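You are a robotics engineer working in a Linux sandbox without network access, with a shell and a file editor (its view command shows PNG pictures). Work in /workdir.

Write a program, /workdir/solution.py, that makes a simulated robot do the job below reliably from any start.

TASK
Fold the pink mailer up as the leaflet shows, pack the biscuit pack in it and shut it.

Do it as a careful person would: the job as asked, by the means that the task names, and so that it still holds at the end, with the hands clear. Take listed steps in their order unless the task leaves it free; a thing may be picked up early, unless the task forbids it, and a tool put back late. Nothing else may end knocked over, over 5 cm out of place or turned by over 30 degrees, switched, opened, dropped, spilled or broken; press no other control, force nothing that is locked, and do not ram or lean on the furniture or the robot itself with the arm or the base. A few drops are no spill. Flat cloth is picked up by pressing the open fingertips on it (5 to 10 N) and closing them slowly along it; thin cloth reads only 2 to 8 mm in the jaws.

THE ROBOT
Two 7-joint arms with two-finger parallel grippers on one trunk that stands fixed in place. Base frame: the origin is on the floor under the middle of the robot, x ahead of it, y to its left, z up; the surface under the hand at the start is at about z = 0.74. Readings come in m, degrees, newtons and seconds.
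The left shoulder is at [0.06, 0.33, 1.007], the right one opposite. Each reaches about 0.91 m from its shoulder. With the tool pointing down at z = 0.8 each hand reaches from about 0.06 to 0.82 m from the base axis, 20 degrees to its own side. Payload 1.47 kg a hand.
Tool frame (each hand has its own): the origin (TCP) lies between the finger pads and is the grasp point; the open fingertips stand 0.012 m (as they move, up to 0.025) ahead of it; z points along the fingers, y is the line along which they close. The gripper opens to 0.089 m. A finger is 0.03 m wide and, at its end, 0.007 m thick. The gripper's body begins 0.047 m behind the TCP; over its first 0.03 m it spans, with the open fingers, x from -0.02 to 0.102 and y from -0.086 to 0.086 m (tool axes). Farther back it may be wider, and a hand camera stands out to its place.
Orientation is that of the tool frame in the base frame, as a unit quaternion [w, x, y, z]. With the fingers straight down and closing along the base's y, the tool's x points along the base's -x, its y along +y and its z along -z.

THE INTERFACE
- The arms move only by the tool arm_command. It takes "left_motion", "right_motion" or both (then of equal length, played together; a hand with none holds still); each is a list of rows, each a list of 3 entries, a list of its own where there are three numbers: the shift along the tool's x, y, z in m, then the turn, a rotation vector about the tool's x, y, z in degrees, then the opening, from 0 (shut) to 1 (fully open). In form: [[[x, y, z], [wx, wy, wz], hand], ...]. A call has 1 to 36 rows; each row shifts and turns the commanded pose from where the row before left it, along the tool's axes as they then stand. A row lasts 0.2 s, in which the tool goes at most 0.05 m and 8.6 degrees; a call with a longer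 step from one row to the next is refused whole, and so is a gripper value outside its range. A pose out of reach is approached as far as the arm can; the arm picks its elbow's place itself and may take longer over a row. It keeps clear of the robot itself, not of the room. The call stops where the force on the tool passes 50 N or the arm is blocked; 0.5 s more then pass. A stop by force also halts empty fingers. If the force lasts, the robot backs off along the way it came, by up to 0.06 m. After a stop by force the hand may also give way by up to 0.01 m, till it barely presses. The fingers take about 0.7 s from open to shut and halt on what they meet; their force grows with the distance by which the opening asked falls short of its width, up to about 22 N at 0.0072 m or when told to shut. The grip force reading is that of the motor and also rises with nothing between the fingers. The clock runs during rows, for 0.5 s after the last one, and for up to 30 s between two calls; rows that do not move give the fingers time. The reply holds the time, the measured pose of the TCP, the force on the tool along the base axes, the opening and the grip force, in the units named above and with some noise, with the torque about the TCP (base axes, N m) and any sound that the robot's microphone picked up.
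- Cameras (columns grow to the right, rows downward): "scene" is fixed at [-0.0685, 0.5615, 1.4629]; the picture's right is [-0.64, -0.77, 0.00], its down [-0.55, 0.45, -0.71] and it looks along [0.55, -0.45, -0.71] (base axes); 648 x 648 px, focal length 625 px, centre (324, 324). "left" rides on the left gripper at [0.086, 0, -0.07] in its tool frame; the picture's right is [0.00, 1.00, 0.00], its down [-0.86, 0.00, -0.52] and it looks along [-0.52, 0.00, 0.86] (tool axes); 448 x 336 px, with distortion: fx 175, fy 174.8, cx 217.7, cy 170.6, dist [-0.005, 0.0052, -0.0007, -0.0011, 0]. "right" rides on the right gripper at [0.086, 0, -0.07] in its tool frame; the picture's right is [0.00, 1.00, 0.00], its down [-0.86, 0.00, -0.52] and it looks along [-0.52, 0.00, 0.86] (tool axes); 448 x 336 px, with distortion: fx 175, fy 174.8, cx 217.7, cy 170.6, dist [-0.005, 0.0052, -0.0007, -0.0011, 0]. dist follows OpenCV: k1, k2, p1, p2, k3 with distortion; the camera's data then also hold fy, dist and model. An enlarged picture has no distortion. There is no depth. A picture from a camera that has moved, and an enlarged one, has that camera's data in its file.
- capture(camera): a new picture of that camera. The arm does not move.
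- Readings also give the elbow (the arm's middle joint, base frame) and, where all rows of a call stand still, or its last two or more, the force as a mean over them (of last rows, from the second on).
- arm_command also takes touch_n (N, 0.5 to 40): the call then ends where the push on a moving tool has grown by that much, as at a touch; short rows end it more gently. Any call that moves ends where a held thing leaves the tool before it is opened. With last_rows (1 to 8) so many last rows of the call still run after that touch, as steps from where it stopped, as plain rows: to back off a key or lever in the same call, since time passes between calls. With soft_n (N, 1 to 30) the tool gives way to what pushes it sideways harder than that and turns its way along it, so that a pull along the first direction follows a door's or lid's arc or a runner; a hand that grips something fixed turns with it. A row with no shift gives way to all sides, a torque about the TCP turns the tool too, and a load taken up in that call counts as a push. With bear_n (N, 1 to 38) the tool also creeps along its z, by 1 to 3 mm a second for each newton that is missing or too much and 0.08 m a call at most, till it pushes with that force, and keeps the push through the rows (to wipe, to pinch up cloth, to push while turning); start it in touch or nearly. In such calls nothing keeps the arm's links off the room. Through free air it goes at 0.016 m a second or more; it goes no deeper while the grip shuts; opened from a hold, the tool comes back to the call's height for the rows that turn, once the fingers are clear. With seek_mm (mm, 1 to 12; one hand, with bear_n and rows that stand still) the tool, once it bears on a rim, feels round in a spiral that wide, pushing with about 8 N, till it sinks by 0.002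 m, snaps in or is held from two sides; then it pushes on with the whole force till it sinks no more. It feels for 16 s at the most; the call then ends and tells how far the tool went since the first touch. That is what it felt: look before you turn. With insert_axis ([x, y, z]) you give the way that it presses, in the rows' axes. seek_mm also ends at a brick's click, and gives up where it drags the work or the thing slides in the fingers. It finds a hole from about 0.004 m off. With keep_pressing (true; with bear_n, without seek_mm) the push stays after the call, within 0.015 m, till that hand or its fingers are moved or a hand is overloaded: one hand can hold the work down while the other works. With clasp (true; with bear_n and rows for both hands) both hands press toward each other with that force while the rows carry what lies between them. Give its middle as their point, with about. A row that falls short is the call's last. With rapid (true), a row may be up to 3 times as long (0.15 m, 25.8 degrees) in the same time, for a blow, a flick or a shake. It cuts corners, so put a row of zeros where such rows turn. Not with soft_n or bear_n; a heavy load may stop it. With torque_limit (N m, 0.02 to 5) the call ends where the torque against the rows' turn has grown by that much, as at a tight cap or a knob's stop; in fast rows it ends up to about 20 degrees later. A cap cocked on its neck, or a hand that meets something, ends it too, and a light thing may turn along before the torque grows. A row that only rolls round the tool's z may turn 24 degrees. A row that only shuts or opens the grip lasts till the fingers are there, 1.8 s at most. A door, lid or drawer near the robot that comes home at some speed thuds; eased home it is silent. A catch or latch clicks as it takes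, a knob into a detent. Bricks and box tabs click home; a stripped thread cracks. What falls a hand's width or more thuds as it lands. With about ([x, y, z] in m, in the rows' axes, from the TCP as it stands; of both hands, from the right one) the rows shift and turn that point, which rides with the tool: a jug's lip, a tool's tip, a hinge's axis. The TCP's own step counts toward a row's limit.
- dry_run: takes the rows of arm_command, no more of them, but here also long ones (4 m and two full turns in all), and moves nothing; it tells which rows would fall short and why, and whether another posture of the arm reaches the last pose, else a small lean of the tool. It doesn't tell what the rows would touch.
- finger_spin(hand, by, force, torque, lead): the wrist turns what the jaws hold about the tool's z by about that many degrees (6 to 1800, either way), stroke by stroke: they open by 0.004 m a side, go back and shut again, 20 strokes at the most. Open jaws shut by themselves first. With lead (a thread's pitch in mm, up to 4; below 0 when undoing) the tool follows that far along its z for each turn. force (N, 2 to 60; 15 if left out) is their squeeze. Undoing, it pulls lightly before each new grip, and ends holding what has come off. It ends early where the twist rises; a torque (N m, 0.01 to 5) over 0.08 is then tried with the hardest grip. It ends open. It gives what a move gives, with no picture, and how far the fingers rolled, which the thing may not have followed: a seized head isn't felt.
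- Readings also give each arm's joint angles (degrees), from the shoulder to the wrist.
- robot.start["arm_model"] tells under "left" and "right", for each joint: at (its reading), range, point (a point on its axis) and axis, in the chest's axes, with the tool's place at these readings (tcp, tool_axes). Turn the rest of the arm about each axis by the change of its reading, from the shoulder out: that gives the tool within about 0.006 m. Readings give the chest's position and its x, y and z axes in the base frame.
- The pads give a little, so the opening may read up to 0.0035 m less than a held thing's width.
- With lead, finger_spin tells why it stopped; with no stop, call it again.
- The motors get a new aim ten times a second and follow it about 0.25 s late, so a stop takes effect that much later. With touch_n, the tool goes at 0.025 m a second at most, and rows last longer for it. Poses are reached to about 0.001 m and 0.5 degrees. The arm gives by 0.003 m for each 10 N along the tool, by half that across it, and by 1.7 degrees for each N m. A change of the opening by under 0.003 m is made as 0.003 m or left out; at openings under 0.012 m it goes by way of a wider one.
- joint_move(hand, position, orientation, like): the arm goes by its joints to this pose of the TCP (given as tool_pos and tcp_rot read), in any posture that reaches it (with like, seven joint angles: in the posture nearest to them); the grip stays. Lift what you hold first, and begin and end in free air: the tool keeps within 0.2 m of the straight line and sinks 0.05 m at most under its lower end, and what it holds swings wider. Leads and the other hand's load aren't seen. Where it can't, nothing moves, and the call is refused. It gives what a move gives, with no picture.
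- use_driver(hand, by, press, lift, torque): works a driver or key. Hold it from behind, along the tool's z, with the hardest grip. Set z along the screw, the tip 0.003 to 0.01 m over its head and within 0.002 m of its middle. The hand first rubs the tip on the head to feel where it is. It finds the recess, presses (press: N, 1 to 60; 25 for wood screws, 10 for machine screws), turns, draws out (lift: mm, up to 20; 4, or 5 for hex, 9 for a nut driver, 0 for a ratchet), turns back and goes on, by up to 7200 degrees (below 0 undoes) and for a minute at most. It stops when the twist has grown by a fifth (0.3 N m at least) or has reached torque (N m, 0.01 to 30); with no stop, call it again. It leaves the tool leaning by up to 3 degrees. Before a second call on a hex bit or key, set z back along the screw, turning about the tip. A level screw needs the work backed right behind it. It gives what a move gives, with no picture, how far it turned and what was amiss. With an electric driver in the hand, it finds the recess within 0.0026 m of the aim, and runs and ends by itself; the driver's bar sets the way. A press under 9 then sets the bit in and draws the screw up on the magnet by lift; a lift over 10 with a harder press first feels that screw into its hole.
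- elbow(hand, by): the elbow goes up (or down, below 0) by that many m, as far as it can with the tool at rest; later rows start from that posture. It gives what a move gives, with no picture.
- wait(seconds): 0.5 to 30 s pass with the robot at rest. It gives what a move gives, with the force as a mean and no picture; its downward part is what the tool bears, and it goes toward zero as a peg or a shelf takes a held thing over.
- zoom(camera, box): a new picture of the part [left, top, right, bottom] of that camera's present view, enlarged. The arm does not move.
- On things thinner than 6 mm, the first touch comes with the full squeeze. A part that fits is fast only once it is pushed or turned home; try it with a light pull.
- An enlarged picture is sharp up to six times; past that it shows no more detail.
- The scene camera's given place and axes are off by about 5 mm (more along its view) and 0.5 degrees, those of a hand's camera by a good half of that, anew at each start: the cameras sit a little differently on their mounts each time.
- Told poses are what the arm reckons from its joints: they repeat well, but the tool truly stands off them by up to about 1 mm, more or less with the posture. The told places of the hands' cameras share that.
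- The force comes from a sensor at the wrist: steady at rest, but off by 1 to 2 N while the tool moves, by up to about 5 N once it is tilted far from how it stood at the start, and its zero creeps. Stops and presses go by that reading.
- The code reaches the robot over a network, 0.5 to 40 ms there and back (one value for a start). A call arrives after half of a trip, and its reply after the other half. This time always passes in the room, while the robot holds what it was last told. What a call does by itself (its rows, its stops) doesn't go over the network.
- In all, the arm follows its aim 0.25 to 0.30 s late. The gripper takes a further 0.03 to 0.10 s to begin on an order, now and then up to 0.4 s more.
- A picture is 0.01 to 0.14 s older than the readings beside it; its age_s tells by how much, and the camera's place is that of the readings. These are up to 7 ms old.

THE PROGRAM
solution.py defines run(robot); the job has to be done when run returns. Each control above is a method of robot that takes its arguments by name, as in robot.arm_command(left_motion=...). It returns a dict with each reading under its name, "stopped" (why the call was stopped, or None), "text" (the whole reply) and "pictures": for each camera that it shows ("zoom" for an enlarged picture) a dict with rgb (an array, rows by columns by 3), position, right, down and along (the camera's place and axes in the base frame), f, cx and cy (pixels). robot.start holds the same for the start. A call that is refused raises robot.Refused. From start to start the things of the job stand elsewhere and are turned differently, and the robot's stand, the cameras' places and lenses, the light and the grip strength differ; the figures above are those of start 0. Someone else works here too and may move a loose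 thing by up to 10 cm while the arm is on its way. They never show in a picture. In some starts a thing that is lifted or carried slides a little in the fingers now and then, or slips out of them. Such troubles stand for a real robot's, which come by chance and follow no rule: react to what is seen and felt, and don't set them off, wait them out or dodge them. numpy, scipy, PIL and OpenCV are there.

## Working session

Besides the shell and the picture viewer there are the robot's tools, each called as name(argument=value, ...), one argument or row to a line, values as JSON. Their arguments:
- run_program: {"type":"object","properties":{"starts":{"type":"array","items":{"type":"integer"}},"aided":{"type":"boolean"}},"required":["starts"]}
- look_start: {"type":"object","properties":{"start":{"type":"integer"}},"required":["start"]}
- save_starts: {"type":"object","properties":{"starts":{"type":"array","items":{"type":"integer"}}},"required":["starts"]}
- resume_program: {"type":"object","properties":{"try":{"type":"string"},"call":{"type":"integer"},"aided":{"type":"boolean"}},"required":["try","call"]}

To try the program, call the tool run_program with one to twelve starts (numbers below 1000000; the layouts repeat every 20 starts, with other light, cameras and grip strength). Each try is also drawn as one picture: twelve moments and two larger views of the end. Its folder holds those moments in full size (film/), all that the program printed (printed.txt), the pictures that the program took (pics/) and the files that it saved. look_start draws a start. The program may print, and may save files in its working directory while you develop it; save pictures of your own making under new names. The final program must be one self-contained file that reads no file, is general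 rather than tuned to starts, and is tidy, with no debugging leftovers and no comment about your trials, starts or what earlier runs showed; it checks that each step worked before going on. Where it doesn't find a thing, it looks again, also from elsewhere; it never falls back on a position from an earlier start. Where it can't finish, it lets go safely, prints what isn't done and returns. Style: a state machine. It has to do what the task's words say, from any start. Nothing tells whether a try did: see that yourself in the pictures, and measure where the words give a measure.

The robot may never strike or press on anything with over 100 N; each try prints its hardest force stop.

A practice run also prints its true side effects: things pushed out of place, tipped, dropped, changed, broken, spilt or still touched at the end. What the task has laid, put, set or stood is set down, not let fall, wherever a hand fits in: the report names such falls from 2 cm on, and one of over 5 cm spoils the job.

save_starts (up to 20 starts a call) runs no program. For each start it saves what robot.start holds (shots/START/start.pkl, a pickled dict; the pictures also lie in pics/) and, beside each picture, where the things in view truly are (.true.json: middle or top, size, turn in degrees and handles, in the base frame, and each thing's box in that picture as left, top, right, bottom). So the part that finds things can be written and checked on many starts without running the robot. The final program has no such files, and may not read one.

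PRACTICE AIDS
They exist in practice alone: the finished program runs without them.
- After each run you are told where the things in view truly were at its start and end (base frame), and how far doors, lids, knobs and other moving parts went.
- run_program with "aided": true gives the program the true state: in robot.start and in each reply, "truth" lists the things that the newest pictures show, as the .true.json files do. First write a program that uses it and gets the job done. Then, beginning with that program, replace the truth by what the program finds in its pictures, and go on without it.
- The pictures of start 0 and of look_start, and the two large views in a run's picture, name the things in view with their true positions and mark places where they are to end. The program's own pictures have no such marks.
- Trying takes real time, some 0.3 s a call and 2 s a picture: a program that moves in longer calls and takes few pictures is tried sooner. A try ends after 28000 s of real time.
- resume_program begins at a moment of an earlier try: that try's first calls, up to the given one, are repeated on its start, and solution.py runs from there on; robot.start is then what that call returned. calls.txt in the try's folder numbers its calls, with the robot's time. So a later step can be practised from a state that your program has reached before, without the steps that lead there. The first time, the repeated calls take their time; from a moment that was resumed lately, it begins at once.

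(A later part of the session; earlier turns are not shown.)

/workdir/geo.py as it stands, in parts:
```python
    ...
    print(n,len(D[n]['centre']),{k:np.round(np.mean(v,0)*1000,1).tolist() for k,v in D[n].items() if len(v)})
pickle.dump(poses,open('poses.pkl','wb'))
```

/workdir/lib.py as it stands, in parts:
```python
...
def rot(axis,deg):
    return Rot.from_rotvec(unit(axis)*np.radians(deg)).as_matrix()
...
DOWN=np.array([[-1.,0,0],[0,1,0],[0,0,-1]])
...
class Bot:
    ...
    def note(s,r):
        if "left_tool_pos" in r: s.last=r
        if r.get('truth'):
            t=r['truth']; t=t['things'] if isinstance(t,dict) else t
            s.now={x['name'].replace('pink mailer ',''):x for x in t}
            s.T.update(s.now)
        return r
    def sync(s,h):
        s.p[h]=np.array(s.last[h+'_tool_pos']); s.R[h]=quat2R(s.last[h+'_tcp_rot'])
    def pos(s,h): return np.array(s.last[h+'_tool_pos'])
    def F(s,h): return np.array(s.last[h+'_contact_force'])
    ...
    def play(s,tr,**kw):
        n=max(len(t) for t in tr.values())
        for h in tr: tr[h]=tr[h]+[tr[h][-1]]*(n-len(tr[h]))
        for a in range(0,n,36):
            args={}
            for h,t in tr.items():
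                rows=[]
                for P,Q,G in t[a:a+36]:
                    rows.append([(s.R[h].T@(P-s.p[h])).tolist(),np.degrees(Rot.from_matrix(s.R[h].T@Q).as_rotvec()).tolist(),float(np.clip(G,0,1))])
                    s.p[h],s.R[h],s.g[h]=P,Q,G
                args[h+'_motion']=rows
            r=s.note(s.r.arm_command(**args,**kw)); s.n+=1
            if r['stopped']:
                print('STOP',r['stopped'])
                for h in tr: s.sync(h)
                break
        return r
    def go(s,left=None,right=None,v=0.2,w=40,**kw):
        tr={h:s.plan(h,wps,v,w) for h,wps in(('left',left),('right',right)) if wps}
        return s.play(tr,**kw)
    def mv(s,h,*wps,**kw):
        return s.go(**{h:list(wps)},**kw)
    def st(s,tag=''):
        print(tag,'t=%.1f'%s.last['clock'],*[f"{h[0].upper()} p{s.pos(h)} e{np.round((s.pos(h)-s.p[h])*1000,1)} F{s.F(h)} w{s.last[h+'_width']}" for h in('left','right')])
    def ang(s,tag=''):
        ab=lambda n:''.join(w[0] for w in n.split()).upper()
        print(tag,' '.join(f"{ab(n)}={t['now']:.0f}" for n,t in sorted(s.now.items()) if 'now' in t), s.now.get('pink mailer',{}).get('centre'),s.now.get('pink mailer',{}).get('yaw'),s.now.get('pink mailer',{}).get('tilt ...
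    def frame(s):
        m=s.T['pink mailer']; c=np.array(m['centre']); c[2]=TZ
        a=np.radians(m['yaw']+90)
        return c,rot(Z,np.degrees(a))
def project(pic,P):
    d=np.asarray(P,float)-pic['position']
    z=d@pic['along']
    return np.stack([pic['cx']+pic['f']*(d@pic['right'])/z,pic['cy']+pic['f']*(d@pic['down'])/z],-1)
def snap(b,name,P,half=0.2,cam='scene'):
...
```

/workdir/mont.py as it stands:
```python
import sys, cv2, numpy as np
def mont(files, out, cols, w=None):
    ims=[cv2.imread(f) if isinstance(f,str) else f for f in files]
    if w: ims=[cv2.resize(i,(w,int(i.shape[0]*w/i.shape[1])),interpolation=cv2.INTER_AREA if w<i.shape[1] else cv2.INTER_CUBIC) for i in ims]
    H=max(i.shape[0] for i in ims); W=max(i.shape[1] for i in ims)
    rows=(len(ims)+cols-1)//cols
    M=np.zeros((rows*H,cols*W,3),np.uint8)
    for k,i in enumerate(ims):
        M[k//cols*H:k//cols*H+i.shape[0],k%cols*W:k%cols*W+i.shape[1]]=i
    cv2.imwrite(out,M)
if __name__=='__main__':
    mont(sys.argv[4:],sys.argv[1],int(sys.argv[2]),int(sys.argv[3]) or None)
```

View /workdir/v/a.png

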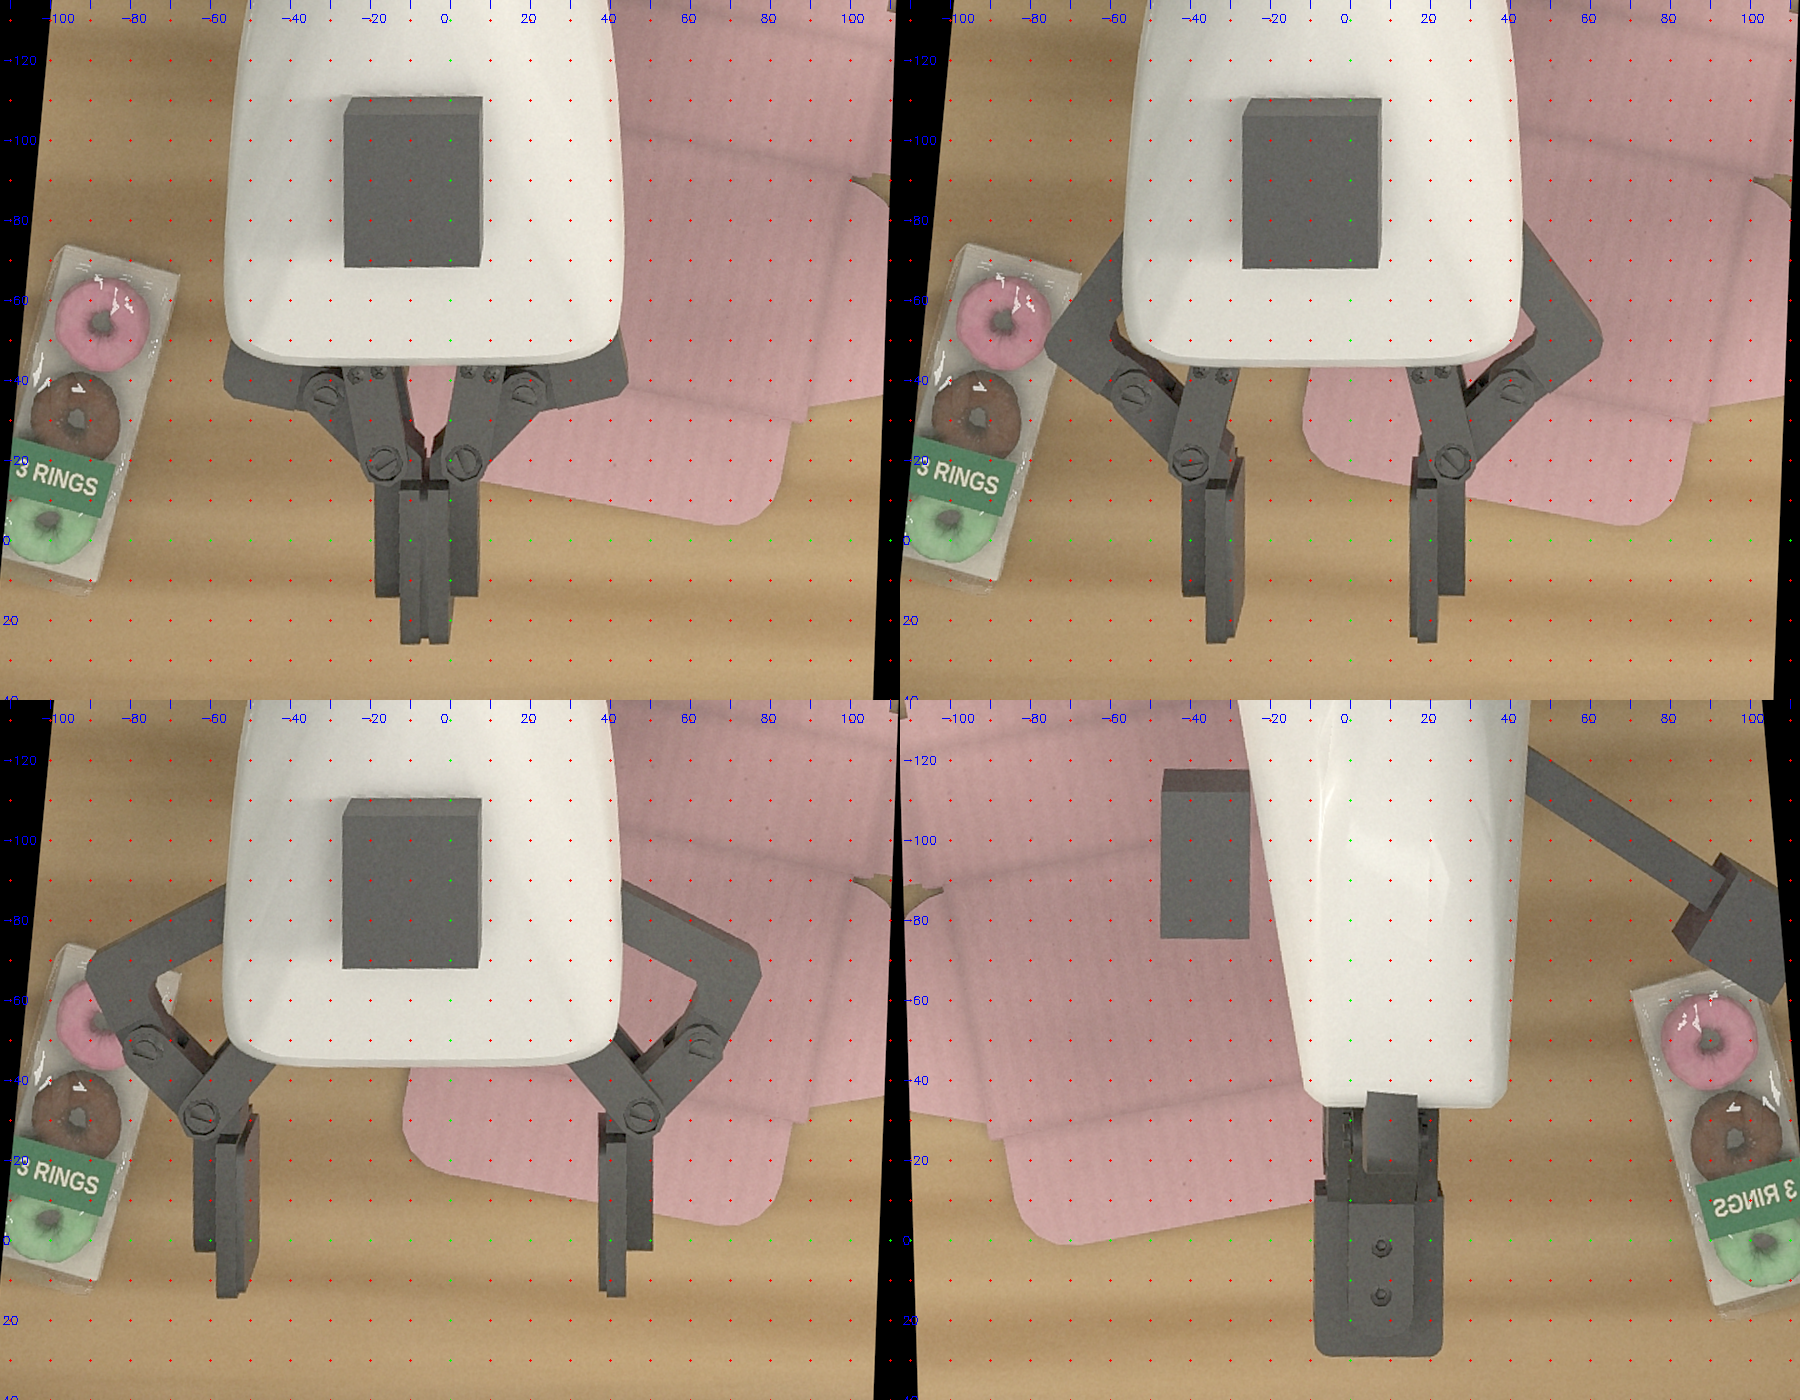

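```bash
cd /workdir; ls runs/005_start16/pics | tr '\n' ' '; cat > t.py <<'E'
exec(open('lib.py').read())
import glob,pickle
d='runs/005_start16/'
fs=sorted(glob.glob(d+'pics/*zoom.png'))
x,y,a=pickle.load(open('poses.pkl','rb'))[16]; M=rot(Z,np.degrees(a)); c=np.array([x,y,0.743])
S=4.
U,V=np.meshgrid(270-np.arange(int(390*S))/S,220-np.arange(int(440*S))/S,indexing='ij')
P=c+(U[...,None]*M[:,0]+V[...,None]*M[:,1])/1000
def rect(f,off):
    pic={k:np.array(v) for k,v in json.load(open(f[:-4]+'.json')).items()}
    uv=project(pic,P+off).astype(np.float32)-.5
    return cv2.remap(cv2.imread(f),uv[...,0],uv[...,1],cv2.INTER_CUBIC)
off=np.zeros(3)
for it in range(2):
    out=rect(fs[0],off)
    for f in fs[1:5]:
        o=rect(f,off); m=cv2.erode((o.max(2)>0).astype(np.uint8),np.ones((9,9)))>0; out[m]=o[m]
    lab=cv2.cvtColor(out,cv2.COLOR_BGR2LAB).astype(int); m=(lab[...,1]-lab[...,2]>0)&(lab[...,1]>138)
    n,L,st,_=cv2.connectedComponentsWithStats(m.astype(np.uint8)); m=L==1+np.argmax(st[1:,4])
    print(U[m].min(),U[m].max(),V[m].min(),V[m].max(),V[m].mean())
    sel=m&(abs(V)>165)
    off=off+(M[:,0]*U[sel].mean()+M[:,1]*V[m].mean())/1000
print(off)
for u in range(-120,271,10):
    for v in range(-220,221,10): cv2.circle(out,(int((220-v)*S),int((270-u)*S)),1,(255,0,0) if u%50 and v%50 else (0,255,0),-1)
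    if u%20==0: cv2.putText(out,str(u),(2,int((270-u)*S)+4),0,.45,(255,255,255))
for v in range(-200,201,20): cv2.putText(out,str(v),(int((220-v)*S)-12,out.shape[0]-5),0,.45,(255,255,255))
cv2.imwrite('v/a.png',out)
cn=max(cv2.findContours(m.astype(np.uint8),cv2.RETR_EXTERNAL,cv2.CHAIN_APPROX_NONE)[0],key=len)
ap=cv2.approxPolyDP(cn,3,True)[:,0]
print([(round(270-b/S,1),round(220-a/S,1)) for a,b in ap.tolist()])
E
python3 t.py
```

```text
000_left.json 000_left.png 000_right.json 000_right.png 000_scene.json 000_scene.png 002_zoom.json 002_zoom.png 003_zoom.json 003_zoom.png 004_zoom.json 004_zoom.png 005_zoom.json 005_zoom.png 006_zoom.json 006_zoom.png 009_zoom.json 009_zoom.png 011_zoom.json 011_zoom.png 013_zoom.json 013_zoom.png 016_zoom.json 016_zoom.png -98.0 260.75 -215.5 196.75 -9.145940524429218
-105.25 253.5 -206.25 205.75 -0.0020628016646377857
[ 0.0053 -0.0103  0.    ]
[(36.0, -206.0), (38.8, -203.0), (47.2, -202.5), (50.0, -147.0), (53.5, -146.2), (54.2, -145.0), (54.2, -98.5), (52.5, -93.8), (53.8, -90.0), (56.0, -90.8), (56.2, -133.5), (60.5, -137.5), (87.0, -137.2), (101.8, -112.8), (103.0, -91.2), (106.0, -88.5), (106.8, -82.0), (109.0, -83.0), (109.2, -87.5), (113.0, -96.0), (118.5, -102.5), (127.5, -110.5), (145.2, -121.8), (151.5, -124.8), (184.8, -124.5), (200.0, -82.0), (206.2, -81.5), (207.5, -76.2), (233.8, -75.8), (240.2, -74.2), (247.8, -68.8), (252.0, -61.5), (253.5, -53.8), (252.5, 57.5), (250.8, 64.8), (246.5, 71.2), (239.0, 76.5), (231.0, 78.0), (207.2, 77.8), (205.5, 83.0), (199.2, 83.5), (183.5, 126.0), (149.8, 125.8), (127.0, 111.8), (117.2, 103.0), (112.0, 96.5), (109.0, 90.5), (107.5, 83.0), (105.8, 82.5), (105.2, 89.2), (102.0, 91.5), (100.5, 113.2), (86.8, 137.0), (59.0, 137.5), (54.5, 132.2), (55.2, 91.0), (52.8, 90.5), (51.5, 93.5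), (53.2, 100.2), (52.2, 146.2), (48.8, 146.5), (45.0, 202.5), (36.2, 202.8), (34.2, 205.8), (19.0, 205.8), (15.8, 202.5), (-3.5, 202.2), (-18.0, 202.5), (-21.5, 205.5), (-36.5, 205.2), (-39.8, 202.2), (-47.5, 202.0), (-50.0, 147.8), (-51.0, 145.8), (-54.5, 145.2), (-54.5, 100.8), (-53.0, 94.0), (-53.8, 90.0), (-56.5, 90.5), (-56.2, 133.0), (-60.2, 137.0), (-87.8, 136.8), (-102.0, 111.8), (-103.2, 90.2), (-105.2, 89.2), (-105.0, 10.8), (-98.2, 7.8), (-95.8, 5.2), (-94.2, 0.8), (-95.5, -6.0), (-99.2, -9.8), (-104.2, -11.2), (-105.0, -12.5), (-104.5, -89.8), (-102.2, -91.2), (-101.0, -112.2), (-86.2, -138.0), (-59.0, -137.8), (-55.2, -133.5), (-55.8, -92.0), (-55.0, -90.2), (-53.2, -90.5), (-51.8, -94.0), (-53.5, -99.8), (-53.0, -146.5), (-49.0, -147.2), (-45.8, -202.8), (-37.2, -203.2), (-34.5, -206.2), (-18.8, -206.2), (-15.8, -203.0), (17.5, -203.0), (20.2, -206.0)]
```

View /workdir/v/a.png

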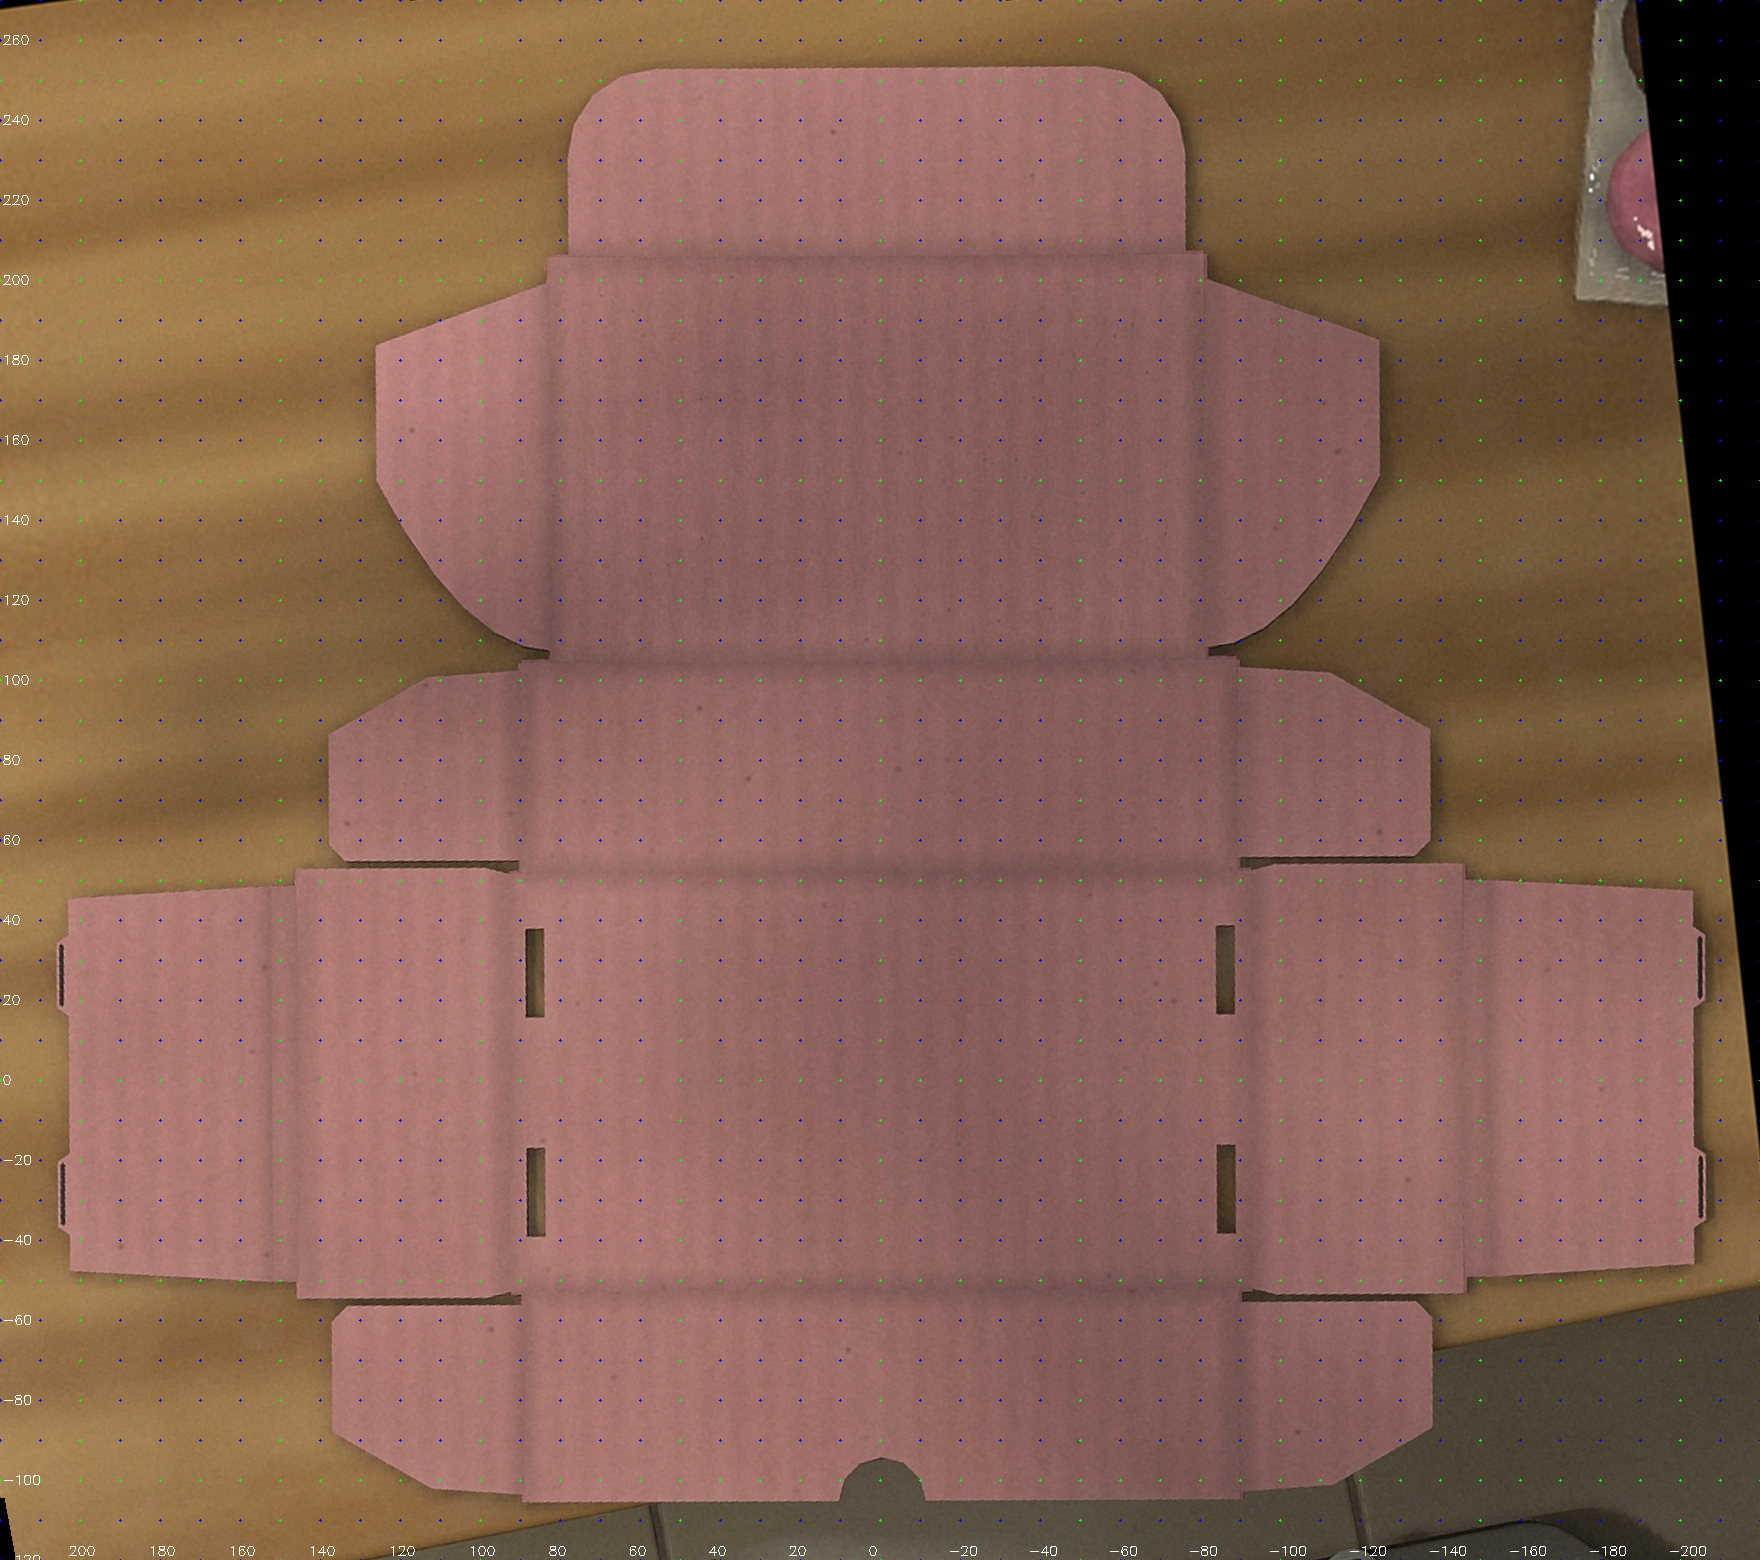

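```bash
cd /workdir
cat > e.py <<'E'
def run(robot):
    b=Bot(robot); c,M=b.frame()
    W=lambda u,v,z:c+M@np.array([u,v,z])/1000
    TIP=23.7
    t0=time.time()
    D=M@DOWN
    b.go(left=[(W(0,60,80),D,0)],right=[(W(73,-155,80),D,0)])
    b.go(left=[(W(0,60,TIP+3-3),)],right=[(W(73,-155,TIP+0.6),)],v=0.05); b.st('down')
    b.mv('right',(W(73,-135,TIP+0.6),),v=0.01,touch_n=2); b.st('touch')
    q=M.T@(b.p['right']-c)*1000; print(q)
    L=47.4; v0=q[1]
    def C(e,z): return W(73,v0+L-e,TIP+z)
    b.mv('right',(C(L-1,0.6),),(None,None,None,3)); b.st('pre')
    snap(b,'s0',W(50,-100,0),0.12); b.ang()
    for th in (10,20,30,40,50):
        b.mv('right',*[(C((L-1)*np.cos(np.radians(t))+1.5*np.sin(np.radians(t)),0.6+L*np.sin(np.radians(t))),) for t in np.linspace(th-8,th,5)],(None,None,None,2),v=0.05); b.st('th %d'%th); b.ang()
    h=0.6+L*np.sin(np.radians(50))
    for k,e in enumerate((25,10,0,-10,-20,-35)):
        if e<20: h=30
        if e<-15: h=20
        b.mv('right',(C(e,h),),(None,None,None,2),v=0.05); b.st('e %d'%e); b.ang()
        b.mv('right',(C(50,h),),v=0.1); b.ang('  rel')
        b.note(robot.wait(seconds=5)); b.ang('  5s')
        snap(b,'s%d'%(k+1),W(50,-100,0),0.12); b.ang('  pic')
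    b.note(robot.wait(seconds=30)); b.ang('  30s')
    b.note(robot.wait(seconds=30)); b.ang('  60s')
    print(time.time()-t0)
E
cat lib.py e.py > solution.py
```

```text
(no output)
```

run_program(
  starts=[16],
  aided=true,
)

```text
start 16: the program ran to its end; ended at 132 s after 36 calls; force stops 0; side effects: mailer is still touched; picture: runs/006_start16/film.png
truly, at the start (base frame, m): pink mailer middle [0.39, 0.118, 0.741], turned -101.0 degrees; biscuit pack middle [0.604, -0.131, 0.75], turned -15.0 degrees; pink mailer inside top [0.394, 0.117, 0.743], turned -101.0 degrees; pink mailer left inner wall middle [0.424, 0.294, 0.741], turned to 0.0 degrees (shut 90.0, open 0.0); pink mailer left back ear middle [0.488, 0.214, 0.741], turned to 0.0 degrees (shut 90.0, open 0.0); pink mailer left wall top middle [0.418, 0.265, 0.741], turned to 0.0 degrees (shut 90.0, open 0.0); pink mailer left lid wing middle [0.564, 0.188, 0.741], turned to 0.0 degrees (shut 90.0, open 0.0); pink mailer left outer wall middle [0.413, 0.236, 0.741], turned to -0.0 degrees (shut 90.0, open 0.0); pink mailer right inner wall middle [0.356, -0.058, 0.741], turned to 0.0 degrees (shut 90.0, open 0.0); pink mailer right back ear middle [0.445, -0.007, 0.741], turned to 0.0 degrees (shut 90.0, open 0.0); pink mailer right wall top middle [0.362, -0.029, 0.741], turned to 0.0 degrees (shut 90.0, open 0.0); pink mailer right lid wing middle [0.526, -0.011, 0.741], turned to 0.0 degrees (shut 90.0, open 0.0); pink mailer right outer wall middle [0.368, 0.0, 0.741], turned to -0.0 degrees (shut 90.0, open 0.0); pink mailer left front ear middle [0.335, 0.243, 0.741], turned to -0.0 degrees (shut 90.0, open 0.0); pink mailer back wall middle [0.468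, 0.103, 0.741], turned to -0.0 degrees (shut 90.0, open 0.0); pink mailer lid middle [0.544, 0.089, 0.741], turned to -0.0 degrees (shut 90.0, open 0.0)
truly, at the end (base frame, m): pink mailer middle [0.39, 0.118, 0.741], turned -101.0 degrees; biscuit pack middle [0.604, -0.131, 0.75], turned -15.0 degrees; pink mailer inside top [0.394, 0.117, 0.743], turned -101.0 degrees; pink mailer right back ear middle [0.445, -0.007, 0.741], turned to -0.0 degrees (shut 90.0, open 0.0); pink mailer left outer wall middle [0.413, 0.236, 0.742], turned to 0.0 degrees (shut 90.0, open 0.0); pink mailer right wall top middle [0.362, -0.029, 0.741], turned to -0.0 degrees (shut 90.0, open 0.0); pink mailer right outer wall middle [0.367, 0.0, 0.741], turned to 0.0 degrees (shut 90.0, open 0.0); pink mailer right inner wall middle [0.356, -0.058, 0.741], turned to 0.0 degrees (shut 90.0, open 0.0); pink mailer left wall top middle [0.419, 0.265, 0.742], turned to -0.0 degrees (shut 90.0, open 0.0); pink mailer left front ear middle [0.335, 0.243, 0.742], turned to 0.0 degrees (shut 90.0, open 0.0); pink mailer left back ear middle [0.488, 0.214, 0.742], turned to 0.0 degrees (shut 90.0, open 0.0); pink mailer front wall middle [0.313, 0.133, 0.742], turned to 0.0 degrees (shut 90.0, open 0.0); pink mailer back wall middle [0.468, 0.103, 0.741], turned to -0.0 degrees (shut 90.0, open 0.0); pink mailer right lid wing middle [0.525, -0.011, 0.741], turned to -0.0 degrees (shut 90.0, open 0.0); pink mailer left inner wall middle [0.424, 0.294, 0.742], turned to -0.0 degrees (shut 90.0, open 0.0); pink mailer right front ear middle [0.293, 0.022, 0.742], turned to -0.0 degrees (shut 90.0, open 0.0)
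truly, parts that move: pink mailer left inner wall turns from 90 (shut) to 0 (open) degrees: 0 at the start, 0 to 0 on the way, -0 at the end; pink mailer left back ear turns from 90 (shut) to 0 (open) degrees: 0 at the start, 0 to 0 on the way, 0 at the end; pink mailer left wall top turns from 90 (shut) to 0 (open) degrees: 0 at the start, 0 to 0 on the way, -0 at the end; pink mailer left lid wing turns from 90 (shut) to 0 (open) degrees: 0 at the start, 0 to 0 on the way, 0 at the end; pink mailer left outer wall turns from 90 (shut) to 0 (open) degrees: -0 at the start, -0 to -0 on the way, 0 at the end; pink mailer right inner wall turns from 90 (shut) to 0 (open) degrees: 0 at the start, 0 to 0 on the way, 0 at the end; pink mailer right back ear turns from 90 (shut) to 0 (open) degrees: 0 at the start, -0.1 to 0 on the way, -0 at the end; pink mailer right wall top turns from 90 (shut) to 0 (open) degrees: 0 at the start, 0 to 0 on the way, -0 at the end
LW=0 ROW=-0 RWT=-0 [0.39, 0.118, 0.741] -101.0 0
  rel BW=-0 FW=0 LBE=0 LFE=0 LIW=-0 LOW=0 LWT=-0 RBE=-0 RFE=-0 RIW=0 RLW=0 ROW=-0 RWT=-0 [0.39, 0.118, 0.741] -101.0 0
  5s BW=-0 FW=0 LBE=0 LFE=0 LIW=-0 LOW=0 LWT=-0 RBE=-0 RFE=-0 RIW=0 RLW=0 ROW=-0 RWT=-0 [0.39, 0.118, 0.741] -101.0 0
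  pic BW=-0 FW=0 LBE=0 LFE=0 LIW=-0 LOW=0 LWT=-0 RBE=-0 RFE=-0 RIW=0 RLW=0 ROW=-0 RWT=-0 [0.39, 0.118, 0.741] -101.0 0
e -10 t=44.4 L p[0.4013 0.177  0.7671] e[-0.1  0.1  3.4] F[-0.1 -0.2  1. ] w0.0 R p[0.4448 0.0187 0.7915] e[-0.5 -1.4 -2.2] F[ 0.6 -0.1  0.2] w0.0
 BW=-0 FW=0 LBE=0 LFE=0 LIW=-0 LOW=0 LWT=-0 L=-0 RBE=-0 RIW=0 RLW=0 ROW=-0 RWT=-0 [0.39, 0.118, 0.741] -101.0 0
  rel BW=-0 FW=0 LBE=0 LFE=0 LIW=-0 LOW=0 LWT=-0 RBE=-0 RFE=-0 RIW=0 RLW=0 ROW=-0 RWT=-0 [0.39, 0.118, 0.741] -101.0 0
  5s BW=-0 FW=0 LBE=0 LFE=0 LIW=-0 LOW=0 LWT=-0 RBE=-0 RFE=-0 RIW=0 RLW=0 ROW=0 RWT=-0 [0.39, 0.118, 0.741] -101.0 0
  pic BW=-0 FW=0 LBE=0 LFE=0 LIW=-0 LOW=0 LWT=-0 RBE=-0 RFE=-0 RIW=0 RLW=0 ROW=0 RWT=-0 [0.39, 0.118, 0.741] -101.0 0
e -20 t=53.8 L p[0.4013 0.177  0.7671] e[-0.1  0.1  3.4] F[-0.3 -0.3  1.3] w0.0 R p[0.4462 0.0276 0.7814] e[-1.  -2.3 -2.3] F[ 0.1 -0.2 -0.3] w0.0
 BW=-0 FW=0 LBE=0 LFE=0 LIW=-0 LOW=0 LWT=-0 L=-0 RBE=-0 RIW=0 RLW=0 ROW=-0 RWT=-0 [0.39, 0.118, 0.741] -101.0 0
  rel BW=-0 FW=0 LBE=0 LFE=0 LIW=-0 LOW=0 LWT=-0 RBE=-0 RFE=-0 RIW=0 RLW=0 ROW=-0 RWT=-0 [0.39, 0.118, 0.741] -101.0 0
  5s BW=-0 FW=0 LBE=0 LFE=0 LIW=-0 LOW=0 LWT=-0 RBE=-0 RFE=-0 RIW=0 RLW=0 ROW=0 RWT=-0 [0.39, 0.118, 0.741] -101.0 0
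  pic BW=-0 FW=0 LBE=0 LFE=0 LIW=-0 LOW=0 LWT=-0 RBE=-0 RFE=-0 RIW=0 RLW=0 ROW=0 RWT=-0 [0.39, 0.118, 0.741] -101.0 0
e -35 t=63.5 L p[0.4013 0.177  0.7671] e[-0.1  0.1  3.4] F[ 0.  -0.5  1.1] w0.0 R p[0.4497 0.0417 0.782 ] e[-0.4 -2.9 -1.7] F[ 0.  -0.4  0. ] w0.0
 BW=-0 FW=0 LBE=0 LFE=0 LIW=-0 LOW=0 LWT=-0 L=-0 RBE=-0 RIW=0 RLW=0 ROW=-0 RWT=-0 [0.39, 0.118, 0.741] -101.0 0
  rel BW=-0 FW=0 LBE=0 LFE=0 LIW=-0 LOW=0 LWT=-0 RBE=-0 RFE=-0 RIW=0 RLW=0 ROW=-0 RWT=-0 [0.39, 0.118, 0.741] -101.0 0
  5s BW=-0 FW=0 LBE=0 LFE=0 LIW=-0 LOW=0 LWT=-0 RBE=-0 RFE=-0 RIW=0 RLW=0 ROW=0 RWT=-0 [0.39, 0.118, 0.741] -101.0 0
  pic BW=-0 FW=0 LBE=0 LFE=0 LIW=-0 LOW=0 LWT=-0 RBE=-0 RFE=-0 RIW=0 RLW=0 ROW=0 RWT=-0 [0.39, 0.118, 0.741] -101.0 0
  30s BW=-0 FW=0 LBE=0 LFE=0 LIW=-0 LOW=0 LWT=-0 RBE=-0 RFE=-0 RIW=0 RLW=0 ROW=0 RWT=-0 [0.39, 0.118, 0.741] -101.0 0
  60s BW=-0 FW=0 LBE=0 LFE=0 LIW=-0 LOW=0 LWT=-0 RBE=-0 RFE=-0 RIW=0 RLW=-0 ROW=0 RWT=-0 [0.39, 0.118, 0.741] -101.0 0
130.50997734069824
```

```bash
cd /workdir; grep -v "BW=" runs/006_start16/printed.txt | cut -c1-200 | head -14
```

```text
down t=3.9 L p[0.4013 0.177  0.7669] e[-0.1  0.1  3.2] F[-2.7  1.9 11.1] w0.0 R p[ 0.4314 -0.0482  0.7642] e[-0.7 -0.1 -0.1] F[ 0.2 -0.2 -0.1] w0.0
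STOP stopped in row 7 (right hand): the force on the tool changed by as much as was asked; the commanded pose now lies on the row's line, as far along as the tool got
touch t=5.8 L p[0.4014 0.1771 0.7671] e[-0.   0.2  3.4] F[0.  0.2 1.7] w0.0 R p[ 0.4346 -0.0363  0.7664] e[0. 0. 0.] F[-0.2  0.5  3. ] w0.0
[  73.2224 -142.955    26.4   ]
pre t=7.2 L p[0.4014 0.177  0.7671] e[-0.   0.1  3.4] F[0.1 0.  0.8] w0.0 R p[ 0.4346 -0.0363  0.766 ] e[ 0.  -1.   1.7] F[-0.7 -1.1  6.5] w0.0
th 10 t=9.2 L p[0.4013 0.177  0.7671] e[-0.1  0.1  3.4] F[-0.3  0.1  1.1] w0.0 R p[ 0.4343 -0.0362  0.7703] e[-0.4 -1.4 -2.2] F[ 0.  -0.1  0. ] w0.0
th 20 t=11.2 L p[0.4013 0.177  0.7671] e[-0.1  0.1  3.4] F[-0.1 -0.2  1. ] w0.0 R p[ 0.4343 -0.0351  0.7783] e[-0.7 -2.1 -2.2] F[-0.4 -0.1  0.1] w0.0
th 30 t=13.2 L p[0.4013 0.177  0.7671] e[-0.1  0.1  3.4] F[-0.2 -0.4  1.1] w0.0 R p[ 0.4348 -0.0316  0.7859] e[-0.8 -1.7 -2.1] F[ 0.3  0.1 -0.2] w0.0
th 40 t=15.2 L p[0.4013 0.177  0.7671] e[-0.1  0.1  3.4] F[-0.2 -0.3  1. ] w0.0 R p[ 0.4356 -0.027   0.7927] e[-0.9 -1.4 -2.1] F[-0.1 -0.1 -0.1] w0.0
th 50 t=17.2 L p[0.4013 0.177  0.7671] e[-0.1  0.1  3.4] F[-0.1 -0.1  1.2] w0.0 R p[ 0.4368 -0.0223  0.7984] e[-0.7 -2.2 -2.2] F[-0.2  0.   0.1] w0.0
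e 25 t=18.3 L p[0.4013 0.177  0.7671] e[-0.1  0.1  3.4] F[-0.1  0.   1.2] w0.0 R p[ 0.4385 -0.0159  0.7984] e[-0.2 -1.6 -2.2] F[-0.5  0.1  0.2] w0.0
e 10 t=26.9 L p[0.4013 0.177  0.7671] e[-0.1  0.1  3.4] F[0.  0.  1.3] w0.0 R p[ 0.4406 -0.0017  0.7919] e[-0.9 -2.2 -1.8] F[ 0.1 -0.3  0.1] w0.0
e 0 t=35.5 L p[0.4013 0.177  0.7671] e[-0.1  0.1  3.4] F[-0.3 -0.1  1.1] w0.0 R p[0.4428 0.0084 0.7916] e[-0.6 -1.9 -2.1] F[0.2 0.  0. ] w0.0
e -10 t=44.4 L p[0.4013 0.177  0.7671] e[-0.1  0.1  3.4] F[-0.1 -0.2  1. ] w0.0 R p[0.4448 0.0187 0.7915] e[-0.5 -1.4 -2.2] F[ 0.6 -0.1  0.2] w0.0
```

```bash
cd /workdir; python3 - <<'E'
s=open('lib.py').read()
s=s.replace("TZ=0.74\n","""TZ=0.74
_log=None
def print(*a):
    global _log
    if _log is None: _log=open('log.txt','w')
    _log.write(' '.join(str(x) for x in a)+'\\n'); _log.flush()
def tipz(g): return (24.55-55+np.sqrt(55**2-(44.4*g-9.5)**2))/1000
def tcp(P,R,g,side,x=0,back=0,out=0):
    return P-R@np.array([x,side*(0.0444*g+out),tipz(g)-back])
""")
s=s.replace("""                for h in tr: s.sync(h)
""","""                for h in tr:
                    pts=np.array([p0[h]]+[t[0] for t in tr[h][a:a+36]]); m=s.pos(h); best=None
                    for k in range(len(pts)-1):
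                        d=pts[k+1]-pts[k]; f=np.clip((m-pts[k])@d/max(d@d,1e-12),0,1); e=np.linalg.norm(pts[k]+f*d-m)
                        if best is None or e<best[0]: best=(e,pts[k]+f*d,tr[h][a+k])
                    s.p[h],s.R[h],s.g[h]=best[1],best[2][1],best[2][2]
""").replace("            args={}\n","            args={}; p0=dict(s.p)\n").replace("print('STOP',r['stopped'])","print('STOP',r['stopped'][:90])")
s=s.replace("""f"{h[0].upper()} p{s.pos(h)} e{np.round((s.pos(h)-s.p[h])*1000,1)} F{s.F(h)} w{s.last[h+'_width']}" for h in('left','right')""","""f"{h[0].upper()} e{np.round(s.M.T@(s.pos(h)-s.p[h])*1000,1)} F{np.round(s.M.T@s.F(h),1)} w{s.last[h+'_width']*1000:.0f}".replace('  ',' ') for h in('left','right')""").replace("s.T={}","s.T={}; s.M=np.eye(3)")
s=s.replace("""if 'now' in t), s.now""","""if 'now' in t and abs(t['now'])>0.6), s.now""")
s=s.replace("return c,rot(Z,np.degrees(a))","s.M=rot(Z,np.degrees(a)); return c,s.M")
open('lib.py','w').write(s)
E
cat > e.py <<'E'
def run(robot):
    b=Bot(robot); c,M=b.frame()
    W=lambda u,v,z:c+M@np.array([u,v,z])/1000
    t0=time.time()
    D=M@DOWN; g=0.75
    R=M@rot(X,8)@DOWN
    def C(e,z): return tcp(W(73,-90-e,z),R,g,-1)
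    b.go(left=[(W(0,70,80),D,0),(W(0,70,29),)],right=[(C(55,50),R,g),(C(55,5),)])
    b.mv('left',(None,None,None,3),bear_n=10,keep_pressing=True); b.st('hold')
    b.mv('right',(C(55,1.2),),(None,None,None,2)); b.st('down')
    snap(b,'s0',W(50,-100,0),0.12); b.ang()
    for e in (50,48,47,46,45,44):
        b.mv('right',(C(e,1.2),),(None,None,None,2)); b.st('e %d'%e)
        if (M.T@b.F('right'))[1]<-2.5: break
    L=47.4; d=L-e
    for th in (5,10,20,30,40,50):
        b.mv('right',*[(C((L-d)*np.cos(np.radians(t))+1.5*np.sin(np.radians(t)),1.2+L*np.sin(np.radians(t))),) for t in np.linspace(th-4,th,3)],(None,None,None,2),v=0.05); b.st('th %d'%th); b.ang()
    h=1.2+L*np.sin(np.radians(50))
    for k,e in enumerate((25,10,0,-10,-20,-35)):
        if e<20: h=30
        if e<-15: h=20
        b.mv('right',(C(e,h),),(None,None,None,2),v=0.05); b.st('e %d'%e); b.ang()
        b.mv('right',(C(50,h),),v=0.1); b.ang('  rel')
        b.note(robot.wait(seconds=3)); b.ang('  3s')
        if k in (2,5): snap(b,'s%d'%(k+1),W(50,-100,0),0.12); b.ang('  pic')
    b.note(robot.wait(seconds=20)); b.ang('  20s')
    print(time.time()-t0)
E
cat lib.py e.py > solution.py
```

```text
(no output)
```

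run_program(
  starts=[16],
  aided=true,
)

```text
start 16: the program ran to its end; ended at 84 s after 37 calls; force stops 0; side effects: mailer is still touched; picture: runs/007_start16/film.png
truly, at the start (base frame, m): pink mailer middle [0.39, 0.118, 0.741], turned -101.0 degrees; biscuit pack middle [0.604, -0.131, 0.75], turned -15.0 degrees; pink mailer inside top [0.394, 0.117, 0.743], turned -101.0 degrees; pink mailer left inner wall middle [0.424, 0.294, 0.741], turned to 0.0 degrees (shut 90.0, open 0.0); pink mailer left back ear middle [0.488, 0.214, 0.741], turned to 0.0 degrees (shut 90.0, open 0.0); pink mailer left wall top middle [0.418, 0.265, 0.741], turned to 0.0 degrees (shut 90.0, open 0.0); pink mailer left lid wing middle [0.564, 0.188, 0.741], turned to 0.0 degrees (shut 90.0, open 0.0); pink mailer left outer wall middle [0.413, 0.236, 0.741], turned to -0.0 degrees (shut 90.0, open 0.0); pink mailer right inner wall middle [0.356, -0.058, 0.741], turned to 0.0 degrees (shut 90.0, open 0.0); pink mailer right back ear middle [0.445, -0.007, 0.741], turned to 0.0 degrees (shut 90.0, open 0.0); pink mailer right wall top middle [0.362, -0.029, 0.741], turned to 0.0 degrees (shut 90.0, open 0.0); pink mailer right lid wing middle [0.526, -0.011, 0.741], turned to 0.0 degrees (shut 90.0, open 0.0); pink mailer right outer wall middle [0.368, 0.0, 0.741], turned to -0.0 degrees (shut 90.0, open 0.0); pink mailer left front ear middle [0.335, 0.243, 0.741], turned to -0.0 degrees (shut 90.0, open 0.0); pink mailer back wall middle [0.468, 0.103, 0.741], turned to -0.0 degrees (shut 90.0, open 0.0); pink mailer lid middle [0.544, 0.089, 0.741], turned to -0.0 degrees (shut 90.0, open 0.0)
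truly, at the end (base frame, m): pink mailer middle [0.391, 0.118, 0.741], turned -101.0 degrees; biscuit pack middle [0.604, -0.131, 0.75], turned -15.0 degrees; pink mailer inside top [0.395, 0.117, 0.743], turned -101.0 degrees; pink mailer right back ear middle [0.446, -0.008, 0.742], turned to -0.0 degrees (shut 90.0, open 0.0); pink mailer left outer wall middle [0.413, 0.235, 0.741], turned to 0.0 degrees (shut 90.0, open 0.0); pink mailer left wall top middle [0.419, 0.265, 0.742], turned to -0.0 degrees (shut 90.0, open 0.0); pink mailer right outer wall middle [0.368, 0.0, 0.741], turned to -0.0 degrees (shut 90.0, open 0.0); pink mailer left front ear middle [0.336, 0.243, 0.742], turned to 0.0 degrees (shut 90.0, open 0.0); pink mailer left back ear middle [0.488, 0.213, 0.742], turned to 0.0 degrees (shut 90.0, open 0.0); pink mailer right wall top middle [0.362, -0.03, 0.742], turned to -0.0 degrees (shut 90.0, open 0.0); pink mailer right lid wing middle [0.526, -0.012, 0.742], turned to -0.0 degrees (shut 90.0, open 0.0); pink mailer front wall middle [0.313, 0.132, 0.742], turned to 0.0 degrees (shut 90.0, open 0.0); pink mailer back wall middle [0.468, 0.102, 0.741], turned to 0.0 degrees (shut 90.0, open 0.0); pink mailer right inner wall middle [0.357, -0.058, 0.742], turned to -0.0 degrees (shut 90.0, open 0.0); pink mailer left inner wall middle [0.425, 0.293, 0.742], turned to -0.0 degrees (shut 90.0, open 0.0); pink mailer lid middle [0.544, 0.088, 0.742], turned to -0.0 degrees (shut 90.0, open 0.0)
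truly, parts that move: pink mailer left inner wall turns from 90 (shut) to 0 (open) degrees: 0 at the start, 0 to 0 on the way, -0 at the end; pink mailer left back ear turns from 90 (shut) to 0 (open) degrees: 0 at the start, 0 to 0 on the way, 0 at the end; pink mailer left wall top turns from 90 (shut) to 0 (open) degrees: 0 at the start, 0 to 0 on the way, -0 at the end; pink mailer left lid wing turns from 90 (shut) to 0 (open) degrees: 0 at the start, 0 to 0 on the way, 0 at the end; pink mailer left outer wall turns from 90 (shut) to 0 (open) degrees: -0 at the start, -0 to -0 on the way, 0 at the end; pink mailer right inner wall turns from 90 (shut) to 0 (open) degrees: 0 at the start, 0 to 0 on the way, -0 at the end; pink mailer right back ear turns from 90 (shut) to 0 (open) degrees: 0 at the start, 0 to 0 on the way, -0 at the end; pink mailer right wall top turns from 90 (shut) to 0 (open) degrees: 0 at the start, 0 to 0 on the way, -0 at the end
```

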